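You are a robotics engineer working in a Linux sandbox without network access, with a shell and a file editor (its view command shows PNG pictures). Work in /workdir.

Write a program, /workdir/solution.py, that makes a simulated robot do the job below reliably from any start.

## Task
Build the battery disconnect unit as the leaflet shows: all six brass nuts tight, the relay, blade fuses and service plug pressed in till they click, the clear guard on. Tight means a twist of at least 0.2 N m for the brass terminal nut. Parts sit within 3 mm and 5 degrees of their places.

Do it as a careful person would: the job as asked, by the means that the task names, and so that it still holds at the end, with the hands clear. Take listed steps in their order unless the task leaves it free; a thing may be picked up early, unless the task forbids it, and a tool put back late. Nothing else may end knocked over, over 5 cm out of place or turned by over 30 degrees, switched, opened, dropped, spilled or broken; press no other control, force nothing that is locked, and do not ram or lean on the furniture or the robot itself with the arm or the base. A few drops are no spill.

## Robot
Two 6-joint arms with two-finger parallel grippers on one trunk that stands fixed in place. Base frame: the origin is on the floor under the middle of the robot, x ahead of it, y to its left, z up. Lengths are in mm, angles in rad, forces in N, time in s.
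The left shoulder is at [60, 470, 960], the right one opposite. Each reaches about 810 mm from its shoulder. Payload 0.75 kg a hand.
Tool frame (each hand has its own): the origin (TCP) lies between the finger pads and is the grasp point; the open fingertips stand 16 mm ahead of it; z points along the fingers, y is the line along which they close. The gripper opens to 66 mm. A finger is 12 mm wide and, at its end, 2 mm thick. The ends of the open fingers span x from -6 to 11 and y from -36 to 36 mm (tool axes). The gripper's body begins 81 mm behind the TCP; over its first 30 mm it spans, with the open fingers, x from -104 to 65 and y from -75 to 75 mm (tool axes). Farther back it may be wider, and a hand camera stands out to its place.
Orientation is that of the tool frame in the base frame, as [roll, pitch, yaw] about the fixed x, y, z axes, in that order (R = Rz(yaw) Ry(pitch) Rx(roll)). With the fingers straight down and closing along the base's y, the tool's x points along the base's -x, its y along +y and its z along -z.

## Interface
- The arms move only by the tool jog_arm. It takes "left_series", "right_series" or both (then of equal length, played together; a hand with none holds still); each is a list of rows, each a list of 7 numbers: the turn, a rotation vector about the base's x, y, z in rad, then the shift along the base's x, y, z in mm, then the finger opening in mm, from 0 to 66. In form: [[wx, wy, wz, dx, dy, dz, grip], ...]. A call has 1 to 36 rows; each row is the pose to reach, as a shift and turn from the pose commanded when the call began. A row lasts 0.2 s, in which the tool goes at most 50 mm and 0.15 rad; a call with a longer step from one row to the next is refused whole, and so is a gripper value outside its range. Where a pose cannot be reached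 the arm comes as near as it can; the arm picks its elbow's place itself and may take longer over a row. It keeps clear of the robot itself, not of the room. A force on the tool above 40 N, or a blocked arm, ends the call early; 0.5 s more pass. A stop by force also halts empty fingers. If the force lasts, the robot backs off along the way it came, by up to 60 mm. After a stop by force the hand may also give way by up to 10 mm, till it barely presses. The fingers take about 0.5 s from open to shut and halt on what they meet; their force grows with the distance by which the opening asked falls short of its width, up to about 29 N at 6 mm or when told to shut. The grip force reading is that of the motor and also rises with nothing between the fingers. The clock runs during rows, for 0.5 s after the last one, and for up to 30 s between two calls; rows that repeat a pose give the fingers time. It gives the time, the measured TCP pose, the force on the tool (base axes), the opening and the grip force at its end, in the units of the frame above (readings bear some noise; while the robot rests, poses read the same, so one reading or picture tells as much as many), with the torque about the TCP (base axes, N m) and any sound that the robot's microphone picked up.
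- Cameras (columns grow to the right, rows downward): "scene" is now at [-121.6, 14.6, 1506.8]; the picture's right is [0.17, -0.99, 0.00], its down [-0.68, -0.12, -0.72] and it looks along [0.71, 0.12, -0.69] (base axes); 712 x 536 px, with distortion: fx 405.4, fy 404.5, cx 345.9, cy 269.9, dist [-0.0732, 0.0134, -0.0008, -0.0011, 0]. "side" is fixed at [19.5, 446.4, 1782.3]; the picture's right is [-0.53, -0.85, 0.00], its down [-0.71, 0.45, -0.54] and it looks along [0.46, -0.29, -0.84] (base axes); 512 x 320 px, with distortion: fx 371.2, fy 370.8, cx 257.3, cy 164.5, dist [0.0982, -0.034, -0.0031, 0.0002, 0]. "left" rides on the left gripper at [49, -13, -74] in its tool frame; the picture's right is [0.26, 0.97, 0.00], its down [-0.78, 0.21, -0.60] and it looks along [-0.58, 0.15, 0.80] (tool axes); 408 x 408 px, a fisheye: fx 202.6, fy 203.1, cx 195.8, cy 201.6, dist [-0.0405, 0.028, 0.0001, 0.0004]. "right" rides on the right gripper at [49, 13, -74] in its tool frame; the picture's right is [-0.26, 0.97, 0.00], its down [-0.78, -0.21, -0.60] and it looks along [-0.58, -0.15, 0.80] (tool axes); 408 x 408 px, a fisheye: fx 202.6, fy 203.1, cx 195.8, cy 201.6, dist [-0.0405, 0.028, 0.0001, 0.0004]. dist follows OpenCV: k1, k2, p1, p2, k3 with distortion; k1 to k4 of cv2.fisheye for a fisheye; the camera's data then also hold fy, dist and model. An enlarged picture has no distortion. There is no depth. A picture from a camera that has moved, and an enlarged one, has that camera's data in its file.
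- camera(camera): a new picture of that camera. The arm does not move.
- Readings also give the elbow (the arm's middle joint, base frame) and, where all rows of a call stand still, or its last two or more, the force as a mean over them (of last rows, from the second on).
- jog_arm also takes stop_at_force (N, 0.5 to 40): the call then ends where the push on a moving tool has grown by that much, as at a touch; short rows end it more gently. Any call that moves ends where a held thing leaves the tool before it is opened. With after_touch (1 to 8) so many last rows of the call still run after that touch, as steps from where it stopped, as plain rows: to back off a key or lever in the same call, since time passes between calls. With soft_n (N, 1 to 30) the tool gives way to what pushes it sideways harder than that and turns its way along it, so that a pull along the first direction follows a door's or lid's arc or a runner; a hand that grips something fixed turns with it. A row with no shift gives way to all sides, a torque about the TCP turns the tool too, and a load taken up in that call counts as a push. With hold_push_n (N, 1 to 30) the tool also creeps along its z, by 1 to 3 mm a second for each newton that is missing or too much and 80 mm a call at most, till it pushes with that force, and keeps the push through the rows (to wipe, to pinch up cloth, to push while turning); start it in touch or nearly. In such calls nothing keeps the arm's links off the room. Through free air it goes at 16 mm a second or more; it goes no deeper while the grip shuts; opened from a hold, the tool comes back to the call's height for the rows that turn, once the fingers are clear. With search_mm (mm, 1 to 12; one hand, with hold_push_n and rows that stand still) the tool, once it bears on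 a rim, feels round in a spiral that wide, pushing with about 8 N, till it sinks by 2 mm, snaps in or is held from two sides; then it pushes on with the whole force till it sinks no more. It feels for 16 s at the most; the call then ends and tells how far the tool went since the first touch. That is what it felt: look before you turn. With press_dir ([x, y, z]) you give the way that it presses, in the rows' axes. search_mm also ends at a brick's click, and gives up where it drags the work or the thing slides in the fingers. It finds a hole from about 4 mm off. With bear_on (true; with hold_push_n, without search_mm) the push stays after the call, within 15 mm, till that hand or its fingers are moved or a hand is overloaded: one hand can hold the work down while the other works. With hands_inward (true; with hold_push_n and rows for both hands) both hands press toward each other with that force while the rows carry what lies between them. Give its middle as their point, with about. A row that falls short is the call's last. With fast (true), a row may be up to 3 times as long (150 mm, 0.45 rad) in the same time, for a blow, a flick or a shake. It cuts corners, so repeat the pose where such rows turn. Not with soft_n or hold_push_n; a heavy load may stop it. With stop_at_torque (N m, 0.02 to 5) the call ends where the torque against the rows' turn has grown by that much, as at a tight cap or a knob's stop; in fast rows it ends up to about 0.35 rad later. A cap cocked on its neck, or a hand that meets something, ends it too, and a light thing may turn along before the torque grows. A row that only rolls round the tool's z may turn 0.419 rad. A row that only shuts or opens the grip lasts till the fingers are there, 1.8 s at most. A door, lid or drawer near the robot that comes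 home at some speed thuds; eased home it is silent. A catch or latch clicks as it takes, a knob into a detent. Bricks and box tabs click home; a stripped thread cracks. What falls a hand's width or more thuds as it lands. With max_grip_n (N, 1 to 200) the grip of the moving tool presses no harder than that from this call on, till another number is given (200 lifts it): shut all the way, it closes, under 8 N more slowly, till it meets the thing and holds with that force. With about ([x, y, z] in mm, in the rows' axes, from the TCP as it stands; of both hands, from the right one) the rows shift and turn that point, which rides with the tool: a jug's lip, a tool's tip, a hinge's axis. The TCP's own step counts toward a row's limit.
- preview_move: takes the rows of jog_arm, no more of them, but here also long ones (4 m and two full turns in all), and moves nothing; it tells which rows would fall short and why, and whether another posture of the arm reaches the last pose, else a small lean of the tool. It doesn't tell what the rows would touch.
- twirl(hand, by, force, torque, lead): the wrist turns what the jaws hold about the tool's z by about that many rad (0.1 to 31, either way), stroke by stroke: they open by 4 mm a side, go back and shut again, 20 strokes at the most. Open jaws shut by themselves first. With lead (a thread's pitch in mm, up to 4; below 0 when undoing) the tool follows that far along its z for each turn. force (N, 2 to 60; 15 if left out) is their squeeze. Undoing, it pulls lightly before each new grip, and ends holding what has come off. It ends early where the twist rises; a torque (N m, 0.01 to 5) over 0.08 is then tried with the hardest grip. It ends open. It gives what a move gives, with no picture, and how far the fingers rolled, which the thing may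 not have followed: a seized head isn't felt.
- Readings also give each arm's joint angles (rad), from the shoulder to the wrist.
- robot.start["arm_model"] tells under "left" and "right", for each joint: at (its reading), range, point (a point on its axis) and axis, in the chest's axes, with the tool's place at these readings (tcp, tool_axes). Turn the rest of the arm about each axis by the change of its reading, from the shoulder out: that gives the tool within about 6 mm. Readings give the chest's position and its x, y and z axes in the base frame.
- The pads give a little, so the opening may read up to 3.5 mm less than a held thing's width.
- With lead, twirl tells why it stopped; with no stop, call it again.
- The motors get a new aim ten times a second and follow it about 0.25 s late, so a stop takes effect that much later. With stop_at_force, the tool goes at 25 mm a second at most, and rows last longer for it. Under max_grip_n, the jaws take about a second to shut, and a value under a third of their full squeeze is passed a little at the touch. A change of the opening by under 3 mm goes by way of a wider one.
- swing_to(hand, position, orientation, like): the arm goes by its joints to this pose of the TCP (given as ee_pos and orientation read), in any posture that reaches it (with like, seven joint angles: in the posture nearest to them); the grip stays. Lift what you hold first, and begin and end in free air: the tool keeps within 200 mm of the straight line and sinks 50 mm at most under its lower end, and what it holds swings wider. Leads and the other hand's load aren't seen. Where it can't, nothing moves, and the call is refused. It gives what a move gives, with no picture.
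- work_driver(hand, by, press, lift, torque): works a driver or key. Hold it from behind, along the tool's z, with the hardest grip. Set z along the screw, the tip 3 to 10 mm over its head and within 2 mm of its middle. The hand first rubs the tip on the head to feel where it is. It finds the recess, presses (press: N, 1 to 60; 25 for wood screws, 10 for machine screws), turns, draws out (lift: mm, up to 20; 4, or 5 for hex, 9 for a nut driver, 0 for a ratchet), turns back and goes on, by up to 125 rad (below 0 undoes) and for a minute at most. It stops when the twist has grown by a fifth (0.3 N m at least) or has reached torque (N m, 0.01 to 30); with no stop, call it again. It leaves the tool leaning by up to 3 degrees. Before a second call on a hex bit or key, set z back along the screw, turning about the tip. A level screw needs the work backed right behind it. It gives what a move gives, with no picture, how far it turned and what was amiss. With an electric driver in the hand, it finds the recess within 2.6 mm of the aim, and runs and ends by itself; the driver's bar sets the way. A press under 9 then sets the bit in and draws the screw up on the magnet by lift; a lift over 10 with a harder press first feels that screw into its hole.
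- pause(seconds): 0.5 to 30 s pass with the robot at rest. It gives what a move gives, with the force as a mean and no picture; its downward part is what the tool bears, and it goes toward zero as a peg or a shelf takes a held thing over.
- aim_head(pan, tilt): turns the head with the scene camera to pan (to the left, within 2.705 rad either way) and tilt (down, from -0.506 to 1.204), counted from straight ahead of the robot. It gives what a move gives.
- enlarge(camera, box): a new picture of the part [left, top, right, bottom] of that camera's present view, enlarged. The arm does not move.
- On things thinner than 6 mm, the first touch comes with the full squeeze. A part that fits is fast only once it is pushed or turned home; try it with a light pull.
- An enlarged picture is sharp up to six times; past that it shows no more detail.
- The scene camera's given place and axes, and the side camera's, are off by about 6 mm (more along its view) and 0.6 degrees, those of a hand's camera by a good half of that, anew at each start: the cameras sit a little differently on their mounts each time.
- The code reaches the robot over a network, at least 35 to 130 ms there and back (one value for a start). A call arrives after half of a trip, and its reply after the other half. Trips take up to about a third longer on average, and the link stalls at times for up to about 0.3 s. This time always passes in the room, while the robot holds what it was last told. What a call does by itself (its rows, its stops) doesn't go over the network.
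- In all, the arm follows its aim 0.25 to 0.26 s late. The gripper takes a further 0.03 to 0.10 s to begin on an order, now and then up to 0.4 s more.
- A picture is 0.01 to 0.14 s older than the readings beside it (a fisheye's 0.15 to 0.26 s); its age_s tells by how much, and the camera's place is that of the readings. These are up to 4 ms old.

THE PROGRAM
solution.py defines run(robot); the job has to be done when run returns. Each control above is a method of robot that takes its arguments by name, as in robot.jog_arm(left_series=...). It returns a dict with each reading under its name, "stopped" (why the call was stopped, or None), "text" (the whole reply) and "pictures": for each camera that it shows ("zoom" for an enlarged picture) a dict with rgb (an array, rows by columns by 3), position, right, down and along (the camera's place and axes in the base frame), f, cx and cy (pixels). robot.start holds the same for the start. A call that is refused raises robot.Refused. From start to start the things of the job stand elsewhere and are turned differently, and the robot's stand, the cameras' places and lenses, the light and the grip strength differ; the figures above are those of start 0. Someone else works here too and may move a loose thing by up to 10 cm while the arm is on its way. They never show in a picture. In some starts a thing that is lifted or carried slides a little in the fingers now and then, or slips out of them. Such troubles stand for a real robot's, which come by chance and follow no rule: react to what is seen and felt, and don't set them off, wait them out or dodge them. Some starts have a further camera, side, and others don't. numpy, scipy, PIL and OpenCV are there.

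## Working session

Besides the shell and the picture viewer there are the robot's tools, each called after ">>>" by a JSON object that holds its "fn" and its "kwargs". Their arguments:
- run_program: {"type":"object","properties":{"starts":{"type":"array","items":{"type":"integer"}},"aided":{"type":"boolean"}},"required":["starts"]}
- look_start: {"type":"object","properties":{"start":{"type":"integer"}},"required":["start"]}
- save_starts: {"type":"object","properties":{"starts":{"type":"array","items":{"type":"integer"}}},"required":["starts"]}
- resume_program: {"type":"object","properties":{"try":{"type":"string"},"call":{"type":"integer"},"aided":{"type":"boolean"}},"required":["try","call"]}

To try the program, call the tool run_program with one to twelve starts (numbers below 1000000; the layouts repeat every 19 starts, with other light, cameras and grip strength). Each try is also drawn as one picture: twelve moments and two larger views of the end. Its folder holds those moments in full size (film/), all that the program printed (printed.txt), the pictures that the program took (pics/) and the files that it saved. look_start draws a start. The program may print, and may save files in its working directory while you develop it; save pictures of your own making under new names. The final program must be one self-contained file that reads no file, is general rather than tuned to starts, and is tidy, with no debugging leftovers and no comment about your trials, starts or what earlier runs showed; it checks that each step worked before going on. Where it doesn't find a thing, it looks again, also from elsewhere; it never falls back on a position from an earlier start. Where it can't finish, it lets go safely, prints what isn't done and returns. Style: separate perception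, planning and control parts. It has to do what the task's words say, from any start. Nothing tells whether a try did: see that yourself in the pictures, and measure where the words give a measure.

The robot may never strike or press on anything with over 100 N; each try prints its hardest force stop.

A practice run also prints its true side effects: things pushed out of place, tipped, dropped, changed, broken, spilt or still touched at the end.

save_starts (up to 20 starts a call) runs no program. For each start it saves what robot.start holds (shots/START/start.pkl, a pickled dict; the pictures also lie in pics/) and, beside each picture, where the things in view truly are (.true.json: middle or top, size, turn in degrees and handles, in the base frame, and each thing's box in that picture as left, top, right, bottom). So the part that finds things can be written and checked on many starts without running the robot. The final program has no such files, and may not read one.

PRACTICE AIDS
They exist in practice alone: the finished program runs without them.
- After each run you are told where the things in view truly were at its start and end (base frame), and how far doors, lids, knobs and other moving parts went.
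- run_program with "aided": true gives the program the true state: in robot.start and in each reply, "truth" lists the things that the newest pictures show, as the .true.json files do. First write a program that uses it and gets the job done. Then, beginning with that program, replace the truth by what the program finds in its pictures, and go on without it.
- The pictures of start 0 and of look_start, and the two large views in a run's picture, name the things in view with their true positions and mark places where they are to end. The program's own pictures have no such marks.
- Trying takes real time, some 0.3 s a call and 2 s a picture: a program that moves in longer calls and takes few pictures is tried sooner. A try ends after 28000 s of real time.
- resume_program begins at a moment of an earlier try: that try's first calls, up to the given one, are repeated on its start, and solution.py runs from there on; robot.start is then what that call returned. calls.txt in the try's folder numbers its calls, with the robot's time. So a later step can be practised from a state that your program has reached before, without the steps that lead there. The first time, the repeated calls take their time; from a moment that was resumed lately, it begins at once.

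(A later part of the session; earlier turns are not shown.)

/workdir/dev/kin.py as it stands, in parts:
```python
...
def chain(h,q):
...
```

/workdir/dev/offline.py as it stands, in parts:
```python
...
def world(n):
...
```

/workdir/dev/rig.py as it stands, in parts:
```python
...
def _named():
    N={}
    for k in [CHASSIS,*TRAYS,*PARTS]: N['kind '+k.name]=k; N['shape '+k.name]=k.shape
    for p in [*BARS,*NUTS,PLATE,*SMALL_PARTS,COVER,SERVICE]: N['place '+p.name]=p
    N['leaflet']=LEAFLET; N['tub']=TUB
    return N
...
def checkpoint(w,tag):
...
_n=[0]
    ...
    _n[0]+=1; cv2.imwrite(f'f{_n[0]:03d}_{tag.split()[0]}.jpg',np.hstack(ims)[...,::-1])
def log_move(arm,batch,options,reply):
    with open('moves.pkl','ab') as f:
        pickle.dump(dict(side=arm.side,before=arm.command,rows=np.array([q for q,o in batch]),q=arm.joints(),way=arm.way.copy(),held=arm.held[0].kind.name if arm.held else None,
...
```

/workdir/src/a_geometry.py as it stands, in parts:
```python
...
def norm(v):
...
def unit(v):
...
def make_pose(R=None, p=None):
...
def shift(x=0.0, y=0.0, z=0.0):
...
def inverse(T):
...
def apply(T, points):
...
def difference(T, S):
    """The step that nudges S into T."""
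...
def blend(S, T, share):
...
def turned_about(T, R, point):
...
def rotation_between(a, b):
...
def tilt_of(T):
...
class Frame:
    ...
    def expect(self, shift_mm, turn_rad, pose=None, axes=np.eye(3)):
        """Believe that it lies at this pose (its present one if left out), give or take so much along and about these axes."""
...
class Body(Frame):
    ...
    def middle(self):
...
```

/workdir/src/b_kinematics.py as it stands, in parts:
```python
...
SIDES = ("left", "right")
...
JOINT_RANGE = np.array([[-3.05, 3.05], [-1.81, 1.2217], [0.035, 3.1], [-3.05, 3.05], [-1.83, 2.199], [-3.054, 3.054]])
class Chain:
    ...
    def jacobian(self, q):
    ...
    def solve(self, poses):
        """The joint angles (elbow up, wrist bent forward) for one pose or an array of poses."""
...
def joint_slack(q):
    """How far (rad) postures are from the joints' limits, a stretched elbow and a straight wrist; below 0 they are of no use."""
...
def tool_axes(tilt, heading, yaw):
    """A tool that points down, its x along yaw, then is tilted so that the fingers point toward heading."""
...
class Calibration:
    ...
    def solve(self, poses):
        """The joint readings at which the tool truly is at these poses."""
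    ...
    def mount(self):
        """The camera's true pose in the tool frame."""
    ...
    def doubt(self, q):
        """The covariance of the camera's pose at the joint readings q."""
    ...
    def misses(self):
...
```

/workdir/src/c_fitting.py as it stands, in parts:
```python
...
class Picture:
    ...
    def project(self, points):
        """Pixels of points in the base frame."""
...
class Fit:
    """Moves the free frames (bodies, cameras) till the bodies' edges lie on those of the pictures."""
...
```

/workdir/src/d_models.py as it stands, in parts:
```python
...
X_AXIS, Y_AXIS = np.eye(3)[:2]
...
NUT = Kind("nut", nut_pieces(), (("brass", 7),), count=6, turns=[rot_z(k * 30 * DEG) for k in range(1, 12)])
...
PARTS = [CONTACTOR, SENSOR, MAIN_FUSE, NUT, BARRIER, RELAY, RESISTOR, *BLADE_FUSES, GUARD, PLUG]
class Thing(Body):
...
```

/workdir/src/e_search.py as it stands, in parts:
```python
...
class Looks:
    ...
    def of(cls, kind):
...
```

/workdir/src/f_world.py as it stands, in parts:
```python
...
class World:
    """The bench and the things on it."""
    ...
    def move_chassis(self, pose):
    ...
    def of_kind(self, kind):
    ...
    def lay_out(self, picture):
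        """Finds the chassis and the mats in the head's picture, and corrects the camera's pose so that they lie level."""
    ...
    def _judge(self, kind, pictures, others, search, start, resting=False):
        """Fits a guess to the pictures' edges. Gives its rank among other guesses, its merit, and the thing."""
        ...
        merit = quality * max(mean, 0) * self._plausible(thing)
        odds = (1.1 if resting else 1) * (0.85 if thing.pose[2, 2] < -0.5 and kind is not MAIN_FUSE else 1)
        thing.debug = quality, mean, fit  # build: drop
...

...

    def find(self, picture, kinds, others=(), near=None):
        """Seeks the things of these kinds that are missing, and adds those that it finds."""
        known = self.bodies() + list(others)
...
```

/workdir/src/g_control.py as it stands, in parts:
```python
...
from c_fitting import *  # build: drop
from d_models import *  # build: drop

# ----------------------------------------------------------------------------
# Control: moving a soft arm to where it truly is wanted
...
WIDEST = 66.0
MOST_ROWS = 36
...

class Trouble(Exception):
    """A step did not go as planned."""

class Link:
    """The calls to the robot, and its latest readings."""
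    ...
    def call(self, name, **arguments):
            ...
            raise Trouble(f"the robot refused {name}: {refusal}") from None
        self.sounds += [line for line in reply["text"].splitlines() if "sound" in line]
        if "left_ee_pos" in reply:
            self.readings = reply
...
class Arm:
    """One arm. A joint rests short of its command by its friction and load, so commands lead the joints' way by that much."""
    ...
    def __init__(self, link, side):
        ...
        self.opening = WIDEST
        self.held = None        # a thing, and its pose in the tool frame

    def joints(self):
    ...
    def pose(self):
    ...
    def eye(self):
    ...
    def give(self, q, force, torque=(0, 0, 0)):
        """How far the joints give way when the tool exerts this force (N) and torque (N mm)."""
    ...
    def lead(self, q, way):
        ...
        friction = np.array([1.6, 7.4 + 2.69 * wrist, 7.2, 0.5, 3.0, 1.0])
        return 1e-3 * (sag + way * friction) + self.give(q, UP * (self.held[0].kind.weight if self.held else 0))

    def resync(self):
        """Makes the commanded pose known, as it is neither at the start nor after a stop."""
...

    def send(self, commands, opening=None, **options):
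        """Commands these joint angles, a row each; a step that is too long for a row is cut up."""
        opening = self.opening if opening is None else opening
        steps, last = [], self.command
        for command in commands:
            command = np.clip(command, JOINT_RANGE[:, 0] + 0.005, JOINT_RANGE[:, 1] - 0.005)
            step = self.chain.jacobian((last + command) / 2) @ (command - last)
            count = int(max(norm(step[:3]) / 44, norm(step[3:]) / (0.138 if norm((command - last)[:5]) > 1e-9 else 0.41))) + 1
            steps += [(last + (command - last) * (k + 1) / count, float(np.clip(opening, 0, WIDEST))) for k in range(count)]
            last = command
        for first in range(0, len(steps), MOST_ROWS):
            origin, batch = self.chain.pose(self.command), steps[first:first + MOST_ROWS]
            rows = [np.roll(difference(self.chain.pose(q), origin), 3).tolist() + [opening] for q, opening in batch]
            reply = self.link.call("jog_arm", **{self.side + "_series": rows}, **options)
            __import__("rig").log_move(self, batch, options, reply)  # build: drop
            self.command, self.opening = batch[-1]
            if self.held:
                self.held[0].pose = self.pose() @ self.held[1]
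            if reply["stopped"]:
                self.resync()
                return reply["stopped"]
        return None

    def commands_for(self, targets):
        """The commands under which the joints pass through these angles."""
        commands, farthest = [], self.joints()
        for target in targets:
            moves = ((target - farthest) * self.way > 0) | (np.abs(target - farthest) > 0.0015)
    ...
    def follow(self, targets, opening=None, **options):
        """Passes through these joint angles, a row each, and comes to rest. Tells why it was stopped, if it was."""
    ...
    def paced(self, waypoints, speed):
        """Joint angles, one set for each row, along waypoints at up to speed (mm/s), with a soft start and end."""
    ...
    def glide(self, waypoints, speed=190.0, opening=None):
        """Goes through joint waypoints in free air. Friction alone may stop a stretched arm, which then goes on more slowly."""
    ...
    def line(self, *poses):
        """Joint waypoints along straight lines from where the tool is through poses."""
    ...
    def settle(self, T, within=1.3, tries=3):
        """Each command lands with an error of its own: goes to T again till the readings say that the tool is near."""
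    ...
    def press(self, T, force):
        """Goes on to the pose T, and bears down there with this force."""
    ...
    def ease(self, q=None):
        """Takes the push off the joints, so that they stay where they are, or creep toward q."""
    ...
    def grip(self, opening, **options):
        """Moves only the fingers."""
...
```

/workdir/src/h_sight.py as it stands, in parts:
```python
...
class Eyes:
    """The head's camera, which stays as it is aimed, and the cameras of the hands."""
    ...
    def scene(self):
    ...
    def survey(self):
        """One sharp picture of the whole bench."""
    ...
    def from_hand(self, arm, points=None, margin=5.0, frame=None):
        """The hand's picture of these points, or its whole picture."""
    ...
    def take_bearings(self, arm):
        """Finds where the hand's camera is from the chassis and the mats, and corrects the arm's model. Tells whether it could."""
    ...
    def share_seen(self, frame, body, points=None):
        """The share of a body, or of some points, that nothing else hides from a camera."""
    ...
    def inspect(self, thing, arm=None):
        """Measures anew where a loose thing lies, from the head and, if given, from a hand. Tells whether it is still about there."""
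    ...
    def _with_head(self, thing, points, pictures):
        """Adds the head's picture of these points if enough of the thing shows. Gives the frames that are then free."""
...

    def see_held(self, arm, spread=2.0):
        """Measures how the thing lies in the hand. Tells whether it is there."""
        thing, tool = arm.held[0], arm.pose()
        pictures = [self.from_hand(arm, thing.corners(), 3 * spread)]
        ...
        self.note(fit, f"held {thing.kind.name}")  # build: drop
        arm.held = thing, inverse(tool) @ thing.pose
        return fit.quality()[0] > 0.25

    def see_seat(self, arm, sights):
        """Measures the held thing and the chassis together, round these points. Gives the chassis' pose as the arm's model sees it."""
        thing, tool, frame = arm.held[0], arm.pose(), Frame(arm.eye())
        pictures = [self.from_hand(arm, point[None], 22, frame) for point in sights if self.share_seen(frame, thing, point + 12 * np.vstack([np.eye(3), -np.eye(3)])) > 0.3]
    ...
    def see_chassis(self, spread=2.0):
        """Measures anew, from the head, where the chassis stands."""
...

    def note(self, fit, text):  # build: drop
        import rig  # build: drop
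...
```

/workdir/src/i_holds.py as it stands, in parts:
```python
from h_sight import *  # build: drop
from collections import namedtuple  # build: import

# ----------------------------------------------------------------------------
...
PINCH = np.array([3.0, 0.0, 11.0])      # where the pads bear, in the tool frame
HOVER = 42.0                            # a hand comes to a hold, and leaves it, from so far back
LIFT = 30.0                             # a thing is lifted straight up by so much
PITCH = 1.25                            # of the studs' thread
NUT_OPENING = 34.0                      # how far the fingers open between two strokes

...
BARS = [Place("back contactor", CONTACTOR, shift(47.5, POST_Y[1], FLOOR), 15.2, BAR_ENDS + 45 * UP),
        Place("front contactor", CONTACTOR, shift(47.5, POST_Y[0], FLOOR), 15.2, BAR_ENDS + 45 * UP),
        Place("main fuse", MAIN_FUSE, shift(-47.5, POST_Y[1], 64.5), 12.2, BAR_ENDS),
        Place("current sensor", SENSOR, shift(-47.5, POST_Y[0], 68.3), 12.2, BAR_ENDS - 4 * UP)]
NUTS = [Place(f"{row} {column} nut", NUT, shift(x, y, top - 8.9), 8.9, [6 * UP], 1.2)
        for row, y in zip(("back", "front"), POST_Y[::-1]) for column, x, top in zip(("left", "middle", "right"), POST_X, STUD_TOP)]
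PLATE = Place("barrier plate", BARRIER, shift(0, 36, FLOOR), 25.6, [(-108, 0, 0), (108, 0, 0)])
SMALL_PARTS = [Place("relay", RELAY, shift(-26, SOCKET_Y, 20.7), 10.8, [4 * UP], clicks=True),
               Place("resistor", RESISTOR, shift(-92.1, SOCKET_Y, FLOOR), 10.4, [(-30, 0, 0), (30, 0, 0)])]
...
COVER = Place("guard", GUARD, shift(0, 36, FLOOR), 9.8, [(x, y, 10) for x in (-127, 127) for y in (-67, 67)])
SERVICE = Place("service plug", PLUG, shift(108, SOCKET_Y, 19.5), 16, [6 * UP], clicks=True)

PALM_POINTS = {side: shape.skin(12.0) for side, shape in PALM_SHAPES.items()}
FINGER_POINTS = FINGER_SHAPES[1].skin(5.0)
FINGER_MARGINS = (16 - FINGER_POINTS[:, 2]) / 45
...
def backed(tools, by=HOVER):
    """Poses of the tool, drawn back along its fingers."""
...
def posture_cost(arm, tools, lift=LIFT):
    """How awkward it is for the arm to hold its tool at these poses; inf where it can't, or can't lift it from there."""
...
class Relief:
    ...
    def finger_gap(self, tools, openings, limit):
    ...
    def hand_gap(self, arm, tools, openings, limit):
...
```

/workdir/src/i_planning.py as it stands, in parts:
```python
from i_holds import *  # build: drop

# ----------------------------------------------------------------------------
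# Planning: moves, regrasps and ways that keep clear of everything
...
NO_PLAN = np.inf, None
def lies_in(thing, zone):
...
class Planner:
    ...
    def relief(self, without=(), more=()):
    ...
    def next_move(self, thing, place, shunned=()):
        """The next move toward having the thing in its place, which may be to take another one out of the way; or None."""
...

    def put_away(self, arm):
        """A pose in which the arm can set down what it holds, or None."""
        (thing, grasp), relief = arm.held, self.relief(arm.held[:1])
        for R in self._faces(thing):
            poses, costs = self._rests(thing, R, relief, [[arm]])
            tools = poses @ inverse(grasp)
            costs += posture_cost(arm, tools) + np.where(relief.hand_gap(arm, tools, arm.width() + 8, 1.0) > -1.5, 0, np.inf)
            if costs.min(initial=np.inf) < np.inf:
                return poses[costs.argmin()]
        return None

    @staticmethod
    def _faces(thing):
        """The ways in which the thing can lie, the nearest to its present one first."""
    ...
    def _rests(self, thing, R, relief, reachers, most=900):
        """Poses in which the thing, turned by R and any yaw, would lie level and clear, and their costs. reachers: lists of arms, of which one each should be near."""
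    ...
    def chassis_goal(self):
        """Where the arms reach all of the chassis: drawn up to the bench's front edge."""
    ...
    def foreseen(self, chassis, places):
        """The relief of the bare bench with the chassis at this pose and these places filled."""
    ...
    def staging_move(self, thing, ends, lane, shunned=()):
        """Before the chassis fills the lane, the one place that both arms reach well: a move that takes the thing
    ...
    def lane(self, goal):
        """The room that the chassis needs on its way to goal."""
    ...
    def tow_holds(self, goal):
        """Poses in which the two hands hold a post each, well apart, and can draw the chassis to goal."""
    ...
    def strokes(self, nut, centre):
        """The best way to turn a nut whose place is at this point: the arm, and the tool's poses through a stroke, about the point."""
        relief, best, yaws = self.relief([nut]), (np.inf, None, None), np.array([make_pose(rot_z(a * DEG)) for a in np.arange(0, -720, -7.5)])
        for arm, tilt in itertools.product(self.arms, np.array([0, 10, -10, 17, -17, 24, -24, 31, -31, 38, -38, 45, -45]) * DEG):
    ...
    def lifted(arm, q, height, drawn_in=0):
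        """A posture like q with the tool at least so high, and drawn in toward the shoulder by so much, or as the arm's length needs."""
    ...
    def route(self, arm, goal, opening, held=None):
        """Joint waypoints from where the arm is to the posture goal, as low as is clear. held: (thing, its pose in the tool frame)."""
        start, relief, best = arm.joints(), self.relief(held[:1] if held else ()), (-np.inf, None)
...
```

```bash
cd /workdir; ./py - <<'E'
p='src/g_control.py'; s=open(p).read()
s=s.replace('''        self.sounds += [line for line in reply["text"].splitlines() if "sound" in line]
''','''        self.sounds += [reply["heard"]] if reply.get("heard") else []
        if reply.get("heard") or reply.get("stopped") and "torque grew" not in reply["stopped"]:  # build: drop
            print("   !", self.calls, name, reply.get("heard"), reply.get("stopped"))  # build: drop
''')
s=s.replace('''class Link:''','''class Lost(Trouble):
    """A thing is not where it was believed to be."""


class Link:''')
a=s.index('    def send(self'); b=s.index('    def commands_for')
s=s[:a]+'''    def send(self, commands, opening=None, **options):
        """Commands these joint angles, a row each; a step that is too long for a row is cut up. Tells why it was stopped, if it was."""
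        self.opening = self.opening if opening is None else float(np.clip(opening, 0, WIDEST))
        steps = [self.command]
        for command in np.clip(commands, JOINT_RANGE[:, 0] + 0.005, JOINT_RANGE[:, 1] - 0.005):
            step = self.chain.jacobian((steps[-1] + command) / 2) @ (command - steps[-1])
            count = int(max(norm(step[:3]) / 44, norm(step[3:]) / (0.138 if norm((command - steps[-1])[:5]) > 1e-9 else 0.41))) + 1
            steps += list(np.linspace(steps[-1], command, count + 1)[1:])
        return play({self: steps[1:]}, **options)

    def rows(self, commands):
        origin = self.chain.pose(self.command)
        return [np.roll(difference(self.chain.pose(q), origin), 3).tolist() + [self.opening] for q in commands]

    def take_stock(self, command, stop):
        """After a call: keeps track of the command, and of the thing in the hand."""
        self.command = command
        if stop:
            self.resync()
        if self.held:
            thing = self.held.thing
            thing.pose = self.pose() @ self.held.grasp
            if self.width() < self.held.width - 4 or stop and not any(word in stop for word in ("force", "block", "torque")):
                self.held = None
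                raise Lost(f"the {thing.kind.name} slipped from the {self.side} hand")

'''+s[b:]
s=s.replace('''        self.held = None        # a thing, and its pose in the tool frame''','''        self.held = None''')
s=s.replace('self.held[0].kind.weight','self.held.thing.kind.weight')
s=s.replace('''class Trouble(Exception):''','''# grasp: the thing's pose in the tool frame; width: the opening's reading.
Held = namedtuple("Held", "thing grasp width")


class Trouble(Exception):''').replace('from d_models import *  # build: drop\n','from d_models import *  # build: drop\nfrom collections import namedtuple  # build: import\n')
s+='''

def play(commands, **options):
    """Sends each arm its joint commands, as many for one as for the other. Tells why they were stopped, if they were."""
    link = next(iter(commands)).link
    for first in range(0, max(map(len, commands.values())), MOST_ROWS):
        batches = {arm: steps[first:first + MOST_ROWS] for arm, steps in commands.items()}
        stop = link.call("jog_arm", **{arm.side + "_series": arm.rows(batch) for arm, batch in batches.items()}, **options)["stopped"]
        for arm, batch in batches.items():
            arm.take_stock(batch[-1], stop)
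        if stop:
            return stop
    return None
'''
open(p,'w').write(s)

p='src/i_holds.py'; s=open(p).read()
s=s.replace('from collections import namedtuple  # build: import\n','')
s=s.replace('''
PALM_POINTS =''','''PLACES = [*BARS, *NUTS, PLATE, *SMALL_PARTS, COVER, SERVICE]

PALM_POINTS =''')
open(p,'w').write(s)

p='src/i_planning.py'; s=open(p).read()
s=s.replace("(thing, grasp), relief = arm.held, self.relief(arm.held[:1])","(thing, grasp, _), relief = arm.held, self.relief(arm.held[:1])")
s=s.replace('''    def put_away(self, arm):
        """A pose in which the arm can set down what it holds, or None."""
        (thing, grasp, _), relief = arm.held, self.relief(arm.held[:1])
        for R in self._faces(thing):
            poses, costs = self._rests(thing, R, relief, [[arm]])
            tools = poses @ inverse(grasp)
            costs += posture_cost(arm, tools) + np.where(relief.hand_gap(arm, tools, arm.width() + 8, 1.0) > -1.5, 0, np.inf)
            if costs.min(initial=np.inf) < np.inf:
                return poses[costs.argmin()]
        return None
''','''    def putting_costs(self, arm, poses):
        """What it costs the arm to put what it holds, as it holds it, at each of these poses."""
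        tools = poses @ inverse(arm.held.grasp)
        gaps = self.relief([arm.held.thing]).hand_gap(arm, shift(z=2) @ tools, arm.width() + 7, 1.0)
        return posture_cost(arm, tools, 20) + np.where(gaps > -2, 1 - gaps, np.inf)

    def put_away(self, arm, keep_off=()):
        """A pose in which the arm can set down what it holds, or None."""
        thing, best = arm.held.thing, NO_PLAN
        for R in self._faces(thing):
            poses, costs = self._rests(thing, R, self.relief([thing], keep_off), [[arm]])
            costs += self.putting_costs(arm, poses)
            if costs.min(initial=np.inf) < best[0]:
                best = costs.min(), poses[costs.argmin()]
        return best[1]

    def allotment(self, chassis):
        """Which loose thing goes to which empty place, by the places' names, so that the ways are short."""
        filled, result = [thing.place.name for thing in self.world.things if thing.place], {}
        for kind in PARTS:
            places = [place for place in PLACES if place.kind is kind and place.name not in filled]
            things = [thing for thing in self.world.of_kind(kind) if not thing.place]
            places = places[:len(things)]
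            far = np.array([norm(thing.middle() - (chassis @ place.pose)[:3, 3]) for place in places for thing in things])
            result.update({places[p].name: things[t] for p, t in zip(*linear_sum_assignment(far.reshape(len(places), len(things)) ** 2))})
        return result
''')
s=s.replace("from i_holds import *  # build: drop\n","from i_holds import *  # build: drop\nfrom scipy.optimize import linear_sum_assignment  # build: import\n")
s=s.replace('''as low as is clear. held: (thing, its pose in the tool frame)."""''','''as low as is clear."""''')
open(p,'w').write(s)

p='src/h_sight.py'; s=open(p).read()
s=s.replace("thing, tool = arm.held[0], arm.pose()","thing, tool = arm.held.thing, arm.pose()").replace("thing, tool, frame = arm.held[0],","thing, tool, frame = arm.held.thing,")
s=s.replace("arm.held = thing, inverse(tool) @ thing.pose","arm.held = arm.held._replace(grasp=inverse(tool) @ thing.pose)")
a=s.index('    def see_held'); b=s.index('    def see_seat')
s=s[:a]+'''    def _refit(self, thing, arm, guesses, spread, turn, axes=np.eye(3)):
        """Fits a thing near each of the guessed poses, give or take spread and turn. Keeps the best, and tells how well it fits."""
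        corners = np.vstack([apply(T, thing.shape.hull) for T in guesses])
        pictures, fits = [self.from_hand(arm, corners, 8)], []
        frames = self._with_head(thing, corners, pictures)
        for thing.pose in guesses:
            for frame in frames:
                frame.pose = frame.belief.copy()
            for searching, steps in ((True, (1.0, 0.5)), (False, (0.4, 0.2))):
                thing.expect(spread, turn, axes=axes)
                fit = Fit([(picture, thing) for picture in pictures], [thing] + frames, self.scene(), 400).run(steps, searching, thing.middle())
            fits.append((fit.quality()[0], thing.pose))
            self.note(fit, f"refit {thing.kind.name}")  # build: drop
        quality, thing.pose = max(fits, key=lambda fit: fit[0])
        return quality

    def see_held(self, arm, others=()):
        """Measures how the thing lies in the hand: about as believed, or in one of the other grasps. Tells whether it is there."""
        thing, tool = arm.held.thing, arm.pose()
        quality = self._refit(thing, arm, [tool @ grasp for grasp in (arm.held.grasp, *others)], (2, 1, 2), np.array([2, 4, 2]) * DEG, tool[:3, :3])
        print("   held q %.2f" % quality, difference(inverse(tool) @ thing.pose, arm.held.grasp) * [1, 1, 1, 57, 57, 57])  # build: drop
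        arm.held = arm.held._replace(grasp=inverse(tool) @ thing.pose)
        return quality > 0.25

    def see_left(self, arm, thing):
        """Measures where a thing lies that the hand has just let go of. Tells whether it is about where it was left."""
        before = thing.pose  # build: drop
        quality = self._refit(thing, arm, [thing.pose], 2.0, 3 * DEG)
        print("   left q %.2f" % quality, difference(thing.pose, before) * [1, 1, 1, 57, 57, 57])  # build: drop
        return quality > 0.25

'''+s[b:]
s=s.replace('''    def note(self''','''    def take_stock(self, kinds=PARTS):
        """Surveys the bench: forgets the loose things that are gone from their spots, and seeks those of these kinds that are missing."""
        picture, robot = self.survey(), self.robot()
        for thing in [thing for thing in self.world.things if not thing.place]:
            if self.share_seen(self.head, thing) > 0.5 and not self.world.shows(picture, thing, [body for body in self.scene() if body is not thing]):
                print("   gone:", thing.kind.name)  # build: drop
                self.world.things.remove(thing)
        self.world.find(picture, kinds, robot)
        __import__("rig").keep_scene(picture, self)  # build: drop

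    def note(self''')
open(p,'w').write(s)

p='src/f_world.py'; s=open(p).read()
s=s.replace("(0.85 if thing.pose[2, 2] < -0.5","(0.55 if thing.pose[2, 2] < -0.6")
s=s.replace('''    def find(self''','''    def shows(self, picture, thing, others):
        """Whether the picture shows a thing where it is believed to be."""
        seen = Thing(thing.kind, thing.pose).expect(1.5, 2 * DEG)
        quality = Fit([(picture, seen)], [seen], others + [seen], 250).run((1.2, 0.6, 0.3), at=seen.middle()).quality()[0]
        print("   shows", thing.kind.name, "%.2f" % quality) if quality < 0.45 else None  # build: drop
        return quality > 0.25

    def find(self''')
open(p,'w').write(s)

p='dev/rig.py'; s=open(p).read()
a=s.index('def log_move')
s=s[:a]+'''def keep_scene(pic,eyes):
    _n[0]+=1; k=1400/pic.size[0]; im=cv2.resize(pic.rgb,None,fx=k,fy=k,interpolation=cv2.INTER_AREA)
    for t in eyes.world.things:
        cv2.polylines(im,[cv2.convexHull((pic.project(t.corners())*k).astype(np.int32))],True,(0,255,255) if t.place else (255,0,255),1)
    cv2.imwrite(f'f{_n[0]:03d}_stock.jpg',im[...,::-1])
'''
s=s.replace("for p in [*BARS,*NUTS,PLATE,*SMALL_PARTS,COVER,SERVICE]:","for p in PLACES:")
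open(p,'w').write(s)
E
cat > src/j_skills.py <<'E'
from i_planning import *  # build: drop

# ----------------------------------------------------------------------------
# Control: the skills
# ----------------------------------------------------------------------------

TWIST = 0.23        # a nut is turned till it resists with this torque (N m)
TOW_FORCE = 7.0     # what each hand pulls with to slide the chassis (N)


class Worker:
    """The robot at its bench."""

    def __init__(self, robot):
        self.link, self.world = Link(robot), World()
        self.arms = [Arm(self.link, side) for side in SIDES]
        self.eyes, self.planner = Eyes(self.link, self.world, self.arms), Planner(self.world, self.arms)

    def say(self, *words):  # build: drop
        print(f"[{self.link.calls} {self.link.readings['clock']:.0f}s f{__import__('rig')._n[0]}]", *words)  # build: drop

    # Getting about

    @staticmethod
    def rest_posture(arm):
        return arm.chain.solve(make_pose(tool_axes(0, 0, math.pi), (270, -610 * arm.chain.sign, 1020)))

    def clear_view(self):
        """Takes both arms out of the head's view, before anything is known of the bench."""
        for arm in self.arms:
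            arm.resync()
            arm.glide([self.planner.lifted(arm, arm.joints(), 1020), self.rest_posture(arm)])

    def travel(self, arm, q, opening=None):
        opening = arm.opening if opening is None else opening
        arm.glide(self.planner.route(arm, q, max(opening, arm.width()), arm.held), 120 if arm.held else 190, opening)

    def park(self, arm):
        if np.abs(arm.joints() - self.rest_posture(arm)).max() > 0.1:
            self.travel(arm, self.rest_posture(arm))

    def make_way(self, arm=None):
        for other in self.arms:
            if other is not arm:
                self.park(other)

    def back_off(self, arm, upward=False):
        """Draws the hand back along its fingers, or straight up, as far as the arm allows."""
        T = arm.pose()
        poses = np.array([shift(z=LIFT * share) @ T if upward else backed(T, HOVER * share) for share in np.linspace(1, 0.3, 8)])
        arm.glide(arm.line(poses[np.argmax(np.r_[joint_slack(arm.model.solve(poses[:-1])) > -0.05, True])]), 60)

    def calibrate(self, arm, views=9):
        """Looks at the chassis from the postures in which the arm's model is least sure."""
        lookouts = self.planner.lookouts(arm, apply(self.world.chassis.pose, (0, 0, 40)))
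        for _ in range(2 * views):
            if len(arm.model.sightings) >= views or not lookouts:
                break
            if arm.model.sightings:
                k = np.argmax([np.linalg.slogdet(arm.model.doubt(q))[1] - 0.15 * norm(q - arm.joints()) for q in lookouts])
            else:
                k = np.argmin([arm.model.pose(q)[2, 2] + abs(q[3]) + abs(q[5]) / 3 for q in lookouts])
            self.travel(arm, lookouts.pop(k), WIDEST)
            self.eyes.take_bearings(arm)
        if len(arm.model.sightings) < 4:
            raise Trouble(f"the {arm.side} hand's camera could not find the chassis")
        self.say("calibrated", len(arm.model.sightings), np.abs(arm.model.misses()[:, :3]).max(1))  # build: drop
        self.park(arm)

    def look_from_near(self, point):
        """Brings the nearer arm's camera to where it sees a point well. Gives the arm."""
        arm = min(self.arms, key=lambda arm: norm(arm.chain.shoulder - point))
        lookouts = self.planner.lookouts(arm, point)
        if not lookouts:
            raise Trouble("no hand can get a look at that spot")
        self.make_way(arm)
        self.travel(arm, min(lookouts, key=lambda q: norm((arm.model.pose(q) @ arm.model.mount())[:3, 3] - point - 100 * UP)), WIDEST)
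        return arm

    # Taking and leaving

    def take(self, move):
        """Picks a thing up. Tells whether it lay as the move was planned for; if not, it is left lying."""
        arm, thing, planned = move.arm, move.thing, move.thing.pose
        self.make_way(arm)
        self.travel(arm, arm.model.solve(backed(planned @ move.pick)), move.opening)
        if not self.eyes.inspect(thing, arm):
            raise Lost(f"the {thing.kind.name} is not where it was")
        far, turn = thing.kind.off(thing.pose, planned)
        T = self.planner.off_the_ground(thing, thing.pose @ move.pick, move.opening)
        self.say("take", thing.kind.name, arm.side, "off %.1f %.1f tilt %.0f up %.1f" % (far, turn / DEG, 180 - tilt_of(T) / DEG, (T - thing.pose @ move.pick)[2, 3]))  # build: drop
        if far > 4 or turn > 6 * DEG or joint_slack(arm.model.solve(T)) < -0.005:
            return False
        arm.glide(arm.line(backed(T, HOVER - 10), T), 40)
        arm.settle(T)
        found = inverse(arm.pose()) @ thing.pose
        print("   at grasp", difference(arm.pose(), T) * [1, 1, 1, 57, 57, 57], end=" ")  # build: drop
        arm.grip(0)
        print("width", arm.width(), move.width, self.link.readings[arm.side + "_finger_force"])  # build: drop
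        skewed = not np.allclose(move.pick, move.hold)
        if not -5 < arm.width() - move.width < 3 + 8 * skewed:
            raise Trouble(f"the fingers did not close on the {thing.kind.name}")
        centre = apply(found @ move.hold, PINCH)
        centred = shift(y=-centre[1]) @ found
        arm.held = Held(thing, turned_about(centred, rotation_between((found @ move.hold)[:3, 1], Y_AXIS), centre * (1, 0, 1)), arm.width() - 8 * skewed)
        self.back_off(arm, upward=True)
        if not self.eyes.see_held(arm, [centred, blend(centred, arm.held.grasp, 0.5)] * skewed):
            raise Trouble(f"the {thing.kind.name} is not in the hand as it should be")
        return True

    def let_go(self, arm):
        arm.held = None
        arm.grip(arm.width() + 9)
        self.back_off(arm)

    def set_down(self, arm, pose):
        """Puts the held thing on the bench."""
        thing = arm.held.thing
        self.travel(arm, arm.model.solve(shift(z=25) @ pose @ inverse(arm.held.grasp)))
        self.eyes.see_held(arm)
        T = self.planner.off_the_ground(thing, shift(z=-0.8) @ pose @ inverse(arm.held.grasp), arm.width() + 5)
        arm.glide(arm.line(shift(z=15) @ T, T), 30)
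        self.let_go(arm)
        if not (self.eyes.see_left(arm, thing) or self.eyes.inspect(thing, arm)):
            raise Lost(f"the {thing.kind.name} is not where it was set down")

    # Fitting

    def aim(self, arm, goal, place):
        """Brings the held thing just over its goal on the chassis. Gives the chassis' pose as the arm's model sees it."""
        chassis, over = self.world.chassis.pose, shift(z=place.depth + 5) @ goal
        if not self.eyes.see_held(arm):
            raise Trouble(f"the {place.name} is not in the hand as it should be")
        for _ in range(3):
            T = chassis @ over @ inverse(arm.held.grasp)
            arm.glide(arm.line(T), 30)
            chassis = self.eyes.see_seat(arm, apply(chassis @ goal, place.sights))
            change = difference(chassis @ over @ inverse(arm.held.grasp), T)
            print("   aim", change * [1, 1, 1, 57, 57, 57], difference(chassis, self.world.chassis.pose)[:3])  # build: drop
            if norm(change[:3]) < 1.5 and norm(change[3:]) < 1.5 * DEG:
                break
        return chassis

    def enter(self, arm, chassis, goal, place):
        """Lowers the held thing onto its place, a little aside at each new attempt. Tells whether it went in."""
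        for k in range(6):
            aside = shift(*0.55 * math.sqrt(k) * np.array([math.cos(2.4 * k), math.sin(2.4 * k)]))
            above, below = (chassis @ aside @ shift(z=place.depth + z) @ goal @ inverse(arm.held.grasp) for z in (3.5, -place.entered - 3.5))
            arm.follow(arm.paced(arm.line(above, below), 12))
            off = difference(inverse(chassis) @ arm.held.thing.pose, goal)
            print("   enter", k, place.depth, off * [1, 1, 1, 57, 57, 57], arm.force())  # build: drop
            if off[2] < place.depth - place.entered:
                return True
        return False

    def seat(self, arm, goal, place):
        """Puts the held thing into its place, at the pose goal on the chassis, and lets go of it."""
        thing, over = arm.held.thing, self.world.chassis.pose @ shift(z=place.depth + 16) @ goal
        for _ in range(3):
            self.travel(arm, arm.model.solve(over @ inverse(arm.held.grasp)))
            chassis = self.aim(arm, goal, place)
            self.link.sounds.clear()
            if self.enter(arm, chassis, goal, place):
                break
        else:
            raise Trouble(f"the {place.name} did not go in")
        for force in (0, 6, 12, 17, 22, 27) if place.clicks else () if place.kind is NUT else (2,):
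            stop = arm.press(chassis @ goal @ inverse(arm.held.grasp), force)
            print("   press", force, difference(inverse(chassis) @ thing.pose, goal) * [1, 1, 1, 57, 57, 57], arm.force(), self.link.sounds)  # build: drop
            if stop or self.link.sounds:
                break
        arm.ease()
        self.let_go(arm)
        seen = self.eyes.see_left(arm, thing)
        off = difference(inverse(chassis) @ thing.pose, goal)
        self.say("seated", place.name, seen, off * [1, 1, 1, 57, 57, 57], self.link.sounds)  # build: drop
        if not seen or norm(off[:2]) > 2.8 or off[2] > (place.depth - 0.5 if place.kind is NUT else 2.0) or norm(off[3:5]) > 4.5 * DEG:
            raise Trouble(f"the {place.name} does not sit in its place")
        if place.clicks and not self.link.sounds:
            raise Trouble(f"the {place.name} did not click")
        thing.place = place

    def screw(self, nut):
        """Turns a nut that sits on its stud, stroke by stroke, till it is tight."""
        end = (self.world.chassis.pose @ nut.place.pose)[:3, 3]
        arm, poses = self.planner.strokes(nut, end)
        self.make_way(arm)
        self.travel(arm, arm.model.solve(backed(shift(*nut.pose[:3, 3]) @ poses[0], 32)), NUT_OPENING)
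        if not self.eyes.see_left(arm, nut):
            nut.place = None
            raise Lost("the nut is no longer on its stud")
        centre, turns, stops = nut.pose[:3, 3].copy(), (len(poses) - 1) * STROKE_STEP / 360, 0
        self.say("strokes", arm.side, len(poses), "tilt %.0f" % (180 - tilt_of(poses[0]) / DEG), centre - end)  # build: drop
        arm.glide(arm.line(backed(shift(*centre) @ poses[0], 25), shift(*centre) @ poses[0]), 40)
        for k in range(int(9 / turns) + 3):
            stops = stops + 1 if self._stroke(arm, arm.model.solve(shift(*centre) @ poses)) else 0
            if stops == 2:
                break
            centre[2] = max(centre[2] - PITCH * turns, end[2])
        self.back_off(arm)
        nut.pose = make_pose(nut.pose[:3, :3], np.r_[centre[:2], end[2]])
        seen = self.eyes.see_left(arm, nut)
        self.say("screwed", k + 1, "strokes %.1f turns" % ((k + 1) * turns), stops, seen, nut.pose[:3, 3] - end)  # build: drop
        if stops < 2 or not seen or nut.pose[2, 3] > end[2] + 2.5:
            raise Trouble(f"the {nut.place.name} did not get tight")

    def _stroke(self, arm, postures):
        """Takes the open fingers round to the first of these postures, and turns the nut through them. Tells whether it resisted."""
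        upright = np.ptp(postures[:, :5], axis=0).max() < 1e-3
        back = postures[:np.abs(postures[:, 5] - arm.joints()[5]).argmin() + 1][::-1]
        if upright:
            arm.send([np.r_[arm.command[:5], postures[0, 5]]])
            arm.ease(postures[0])
        else:
            arm.follow(back)
        arm.grip(0)
        width = arm.width()  # build: drop
        if arm.width() < 20:
            raise Trouble("the fingers missed the nut")
        commands = [np.r_[arm.command[:5], postures[-1, 5]]] if upright else arm.commands_for(list(postures[1:]) + [postures[-1]])
        resisted = "torque" in (arm.send(commands, stop_at_torque=TWIST) or "")
        if resisted:
            turned = abs(arm.joints()[5] - postures[0, 5])  # build: drop
            on = np.abs(postures[:, 5] - arm.joints()[5]).argmin()
            arm.follow(postures[on:on + 3])
            print("   resists after %.0f" % (turned / DEG), width, arm.width(), self.link.readings[arm.side + "_ft_torque"])  # build: drop
            arm.ease()
        arm.grip(NUT_OPENING)
        return resisted

    def tow(self, goal):
        """Slides the chassis to the pose goal, with a hand on a post at either side."""
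        tools, way = self.planner.tow_holds(goal), (goal - self.world.chassis.pose)[:3, 3]
        for arm, T in zip(self.arms, tools):
            self.travel(arm, arm.model.solve(backed(T)), 36)
            arm.glide(arm.line(T), 40)
            arm.settle(T)
            arm.grip(0)
            self.say("tow grip", arm.width(), arm.joints()[2])  # build: drop
            if not 14 < arm.width() < 27:
                raise Trouble("the fingers did not close on a post")
        shares, commands = np.r_[0, 0, np.linspace(0, 1, int(norm(way) / 3) + 2), 1], {}
        for arm in self.arms:
            postures = arm.model.solve(np.array([shift(*way * share) @ arm.pose() for share in shares]))
            commands[arm] = arm.commands_for(postures) + [arm.give(q, TOW_FORCE * min(1, k / 3) * unit(way)) for k, q in enumerate(postures)]
        stop = play(commands)
        gone = np.mean([(arm.pose() - T)[:3, 3] for arm, T in zip(self.arms, tools)], 0)
        self.say("towed", way, gone, stop, [arm.force() for arm in self.arms])  # build: drop
        self.world.move_chassis(shift(*gone[:2]) @ self.world.chassis.pose)
        for arm in self.arms:
            arm.ease()
            arm.grip(36)
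        for arm in self.arms:
            self.back_off(arm)
        self.make_way()
        if not self.eyes.see_chassis(4.0):
            raise Lost("the chassis is not where it was left")
E
cat > src/k_job.py <<'E'
from j_skills import *  # build: drop

# ----------------------------------------------------------------------------
# The job
# ----------------------------------------------------------------------------


class Job(Worker):
    ATTEMPTS = 6

    def __init__(self, robot):
        super().__init__(robot)
        self.done, self.shunned, self.keep_off = [], [], []

    def steps(self):
        """The steps in the leaflet's order, by name."""
        steps = {"chassis": self.bring_chassis}
        for place in PLACES:
            steps[place.name] = functools.partial(self.fit, place)
            if place.kind is NUT:
                steps[place.name + " tight"] = functools.partial(self.tighten, place)
        return steps

    def run(self):
        try:
            if not self.world.chassis:
                self.prepare()
                __import__("rig").checkpoint(self, "cal")  # build: drop
            for name, step in self.steps().items():
                if name not in self.done:
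                    self.say("==", name)  # build: drop
                    self.persist(step)
                    self.done.append(name)
                    __import__("rig").checkpoint(self, name.replace(" ", "_"))  # build: drop
        except Trouble as trouble:
            print(f"Giving up: {trouble}.")
        self.finish()
        left = [name for name in self.steps() if name not in self.done]
        print("Not done: " + ", ".join(left) + "." if left else "The disconnect unit is built.")

    def prepare(self):
        """Finds the bench and the things on it, and learns where the hands truly are."""
        self.clear_view()
        for _ in range(3):
            picture = self.eyes.survey()
            if self.world.lay_out(picture):
                break
        else:
            raise Trouble("the chassis is not to be seen")
        self.world.find(picture, PARTS)
        for arm in self.arms:
            self.calibrate(arm)

    def persist(self, step):
        """Does a step; after any trouble the hands are cleared and the bench is looked over anew."""
        for attempt in range(self.ATTEMPTS):
            try:
                if attempt:
                    self.recover()
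                return step()
            except Trouble as trouble:
                print(f"Trouble: {trouble}.")
                self.say("trouble")  # build: drop
        raise Trouble("the step failed again and again")

    def clear_hand(self, arm):
        """Sets down what the hand holds, or opens it, and takes it out of the way."""
        if arm.held:
            self.back_off(arm, upward=True)
            rest = self.planner.put_away(arm, self.keep_off)
            if rest is None:
                self.let_go(arm)
            else:
                self.set_down(arm, rest)
        elif np.abs(arm.joints() - self.rest_posture(arm)).max() > 0.1:
            self.let_go(arm)
        self.park(arm)

    def recover(self):
        for arm in self.arms:
            self.clear_hand(arm)
        self.eyes.see_chassis()
        self.eyes.take_stock()

    def finish(self):
        for arm, _ in itertools.product(self.arms if self.world.chassis else (), range(3)):
            with contextlib.suppress(Trouble):
                self.clear_hand(arm)

    def carry_out(self, move, place=None):
        """Does a planned move, or what of it the thing's true pose allows. A move that fails is shunned from then on."""
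        self.shunned.append(move)
        if self.take(move):
            arm, fits = move.arm, self.planner.putting_costs(move.arm, move.goal[None])[0] < np.inf
            if fits and move.final:
                self.seat(arm, inverse(self.world.chassis.pose) @ move.goal, place)
            else:
                rest = move.goal if fits else self.planner.put_away(arm, self.keep_off)
                if rest is None:
                    raise Trouble(f"there is nowhere to set the {move.thing.kind.name} down")
                self.set_down(arm, rest)
            if not fits:
                self.say("did not fit")  # build: drop
                return
        self.shunned.pop()

    def bring_chassis(self):
        """Draws the chassis within both arms' reach, after moving what is in its way or on the wrong side."""
        for _ in range(4):
            goal = self.planner.chassis_goal()
            if norm((goal - self.world.chassis.pose)[:3, 3]) < 12:
                self.keep_off = []
                return
            self.keep_off = [self.planner.lane(goal)]
            self.stage(goal, self.keep_off[0])
            self.make_way()
            self.eyes.take_stock()
            if not any(lies_in(thing, self.keep_off[0]) for thing in self.world.things):
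                self.tow(goal)
        raise Trouble("the chassis is not yet within reach")

    def stage(self, goal, lane):
        things = self.planner.allotment(goal)
        for k, place in sorted(((k, p) for k, p in enumerate(PLACES) if p.name in things), key=lambda kp: not lies_in(things[kp[1].name], lane)):
            ends = self.planner.ends(place, goal, self.planner.foreseen(goal, PLACES[:k]))[0]
            for _ in range(5):
                move = self.planner.staging_move(things[place.name], ends, lane, self.shunned)
                if not move:
                    break
                self.carry_out(move)

    def thing_for(self, place):
        """The loose thing that goes to a place. One that is missing is sought anew."""
        for search in (self.recover, functools.partial(self.seek, place.kind), None):
            thing = self.planner.allotment(self.world.chassis.pose).get(place.name)
            if thing:
                return thing
            if search:
                search()
        raise Trouble(f"no {place.kind.name} is to be found")

    def seek(self, kind):
        pass

    def fit(self, place):
        if any(thing.place is place for thing in self.world.things):
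            return
        for _ in range(10):
            thing = self.thing_for(place)
            move = self.planner.next_move(thing, place, self.shunned)
            self.say("plan %.1f" % self.planner.cost, move and (move.final, move.arm.side))  # build: drop
            if move:
                self.carry_out(move, place)
            elif not self.eyes.inspect(thing, self.look_from_near(thing.middle())):
                raise Lost(f"the {place.kind.name} is not where it was")
            if thing.place:
                return
        raise Trouble(f"there is no way to get the {place.name} into its place")

    def tighten(self, place):
        self.fit(place)
        self.screw(next(thing for thing in self.world.things if thing.place is place))


def run(robot):
    Job(robot).run()
E
./py - <<'E'
p='src/k_job.py'; s=open(p).read()
s=s.replace("from j_skills import *  # build: drop\n","from j_skills import *  # build: drop\nimport contextlib  # build: import\n"); open(p,'w').write(s)
p='src/i_holds.py'; s=open(p).read()
s=s.replace('''NUT_OPENING = 34.0 ''','''STROKE_STEP = 7.5                       # between the poses of a stroke (degrees)
NUT_OPENING = 34.0 '''); open(p,'w').write(s)
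p='src/i_planning.py'; s=open(p).read()
s=s.replace("np.arange(0, -720, -7.5)","np.arange(0, -720, -STROKE_STEP)")
s=s.replace('''    def allotment(self''','''    def off_the_ground(self, thing, tool, opening):
        """The tool's pose at a thing, raised a little if the fingertips would else touch something."""
        poses = np.array([shift(z=z) @ tool for z in np.arange(0, 3.1, 0.5)])
        gaps = self.relief([thing]).finger_gap(poses, opening, 0.7)
        return poses[np.argmax(gaps > gaps.max() - 0.05)]

    def allotment(self''')
open(p,'w').write(s)
E
cat > solution.py <<'E'
import sys; sys.path.insert(0,'/workdir/dev')
from rig import *
def run(robot):
    Job(robot).run()
E
cp solution.py dev/sol_full.py; ./py -c "from rig import *; print(Job)"
```

```text
<class 'k_job.Job'>
```

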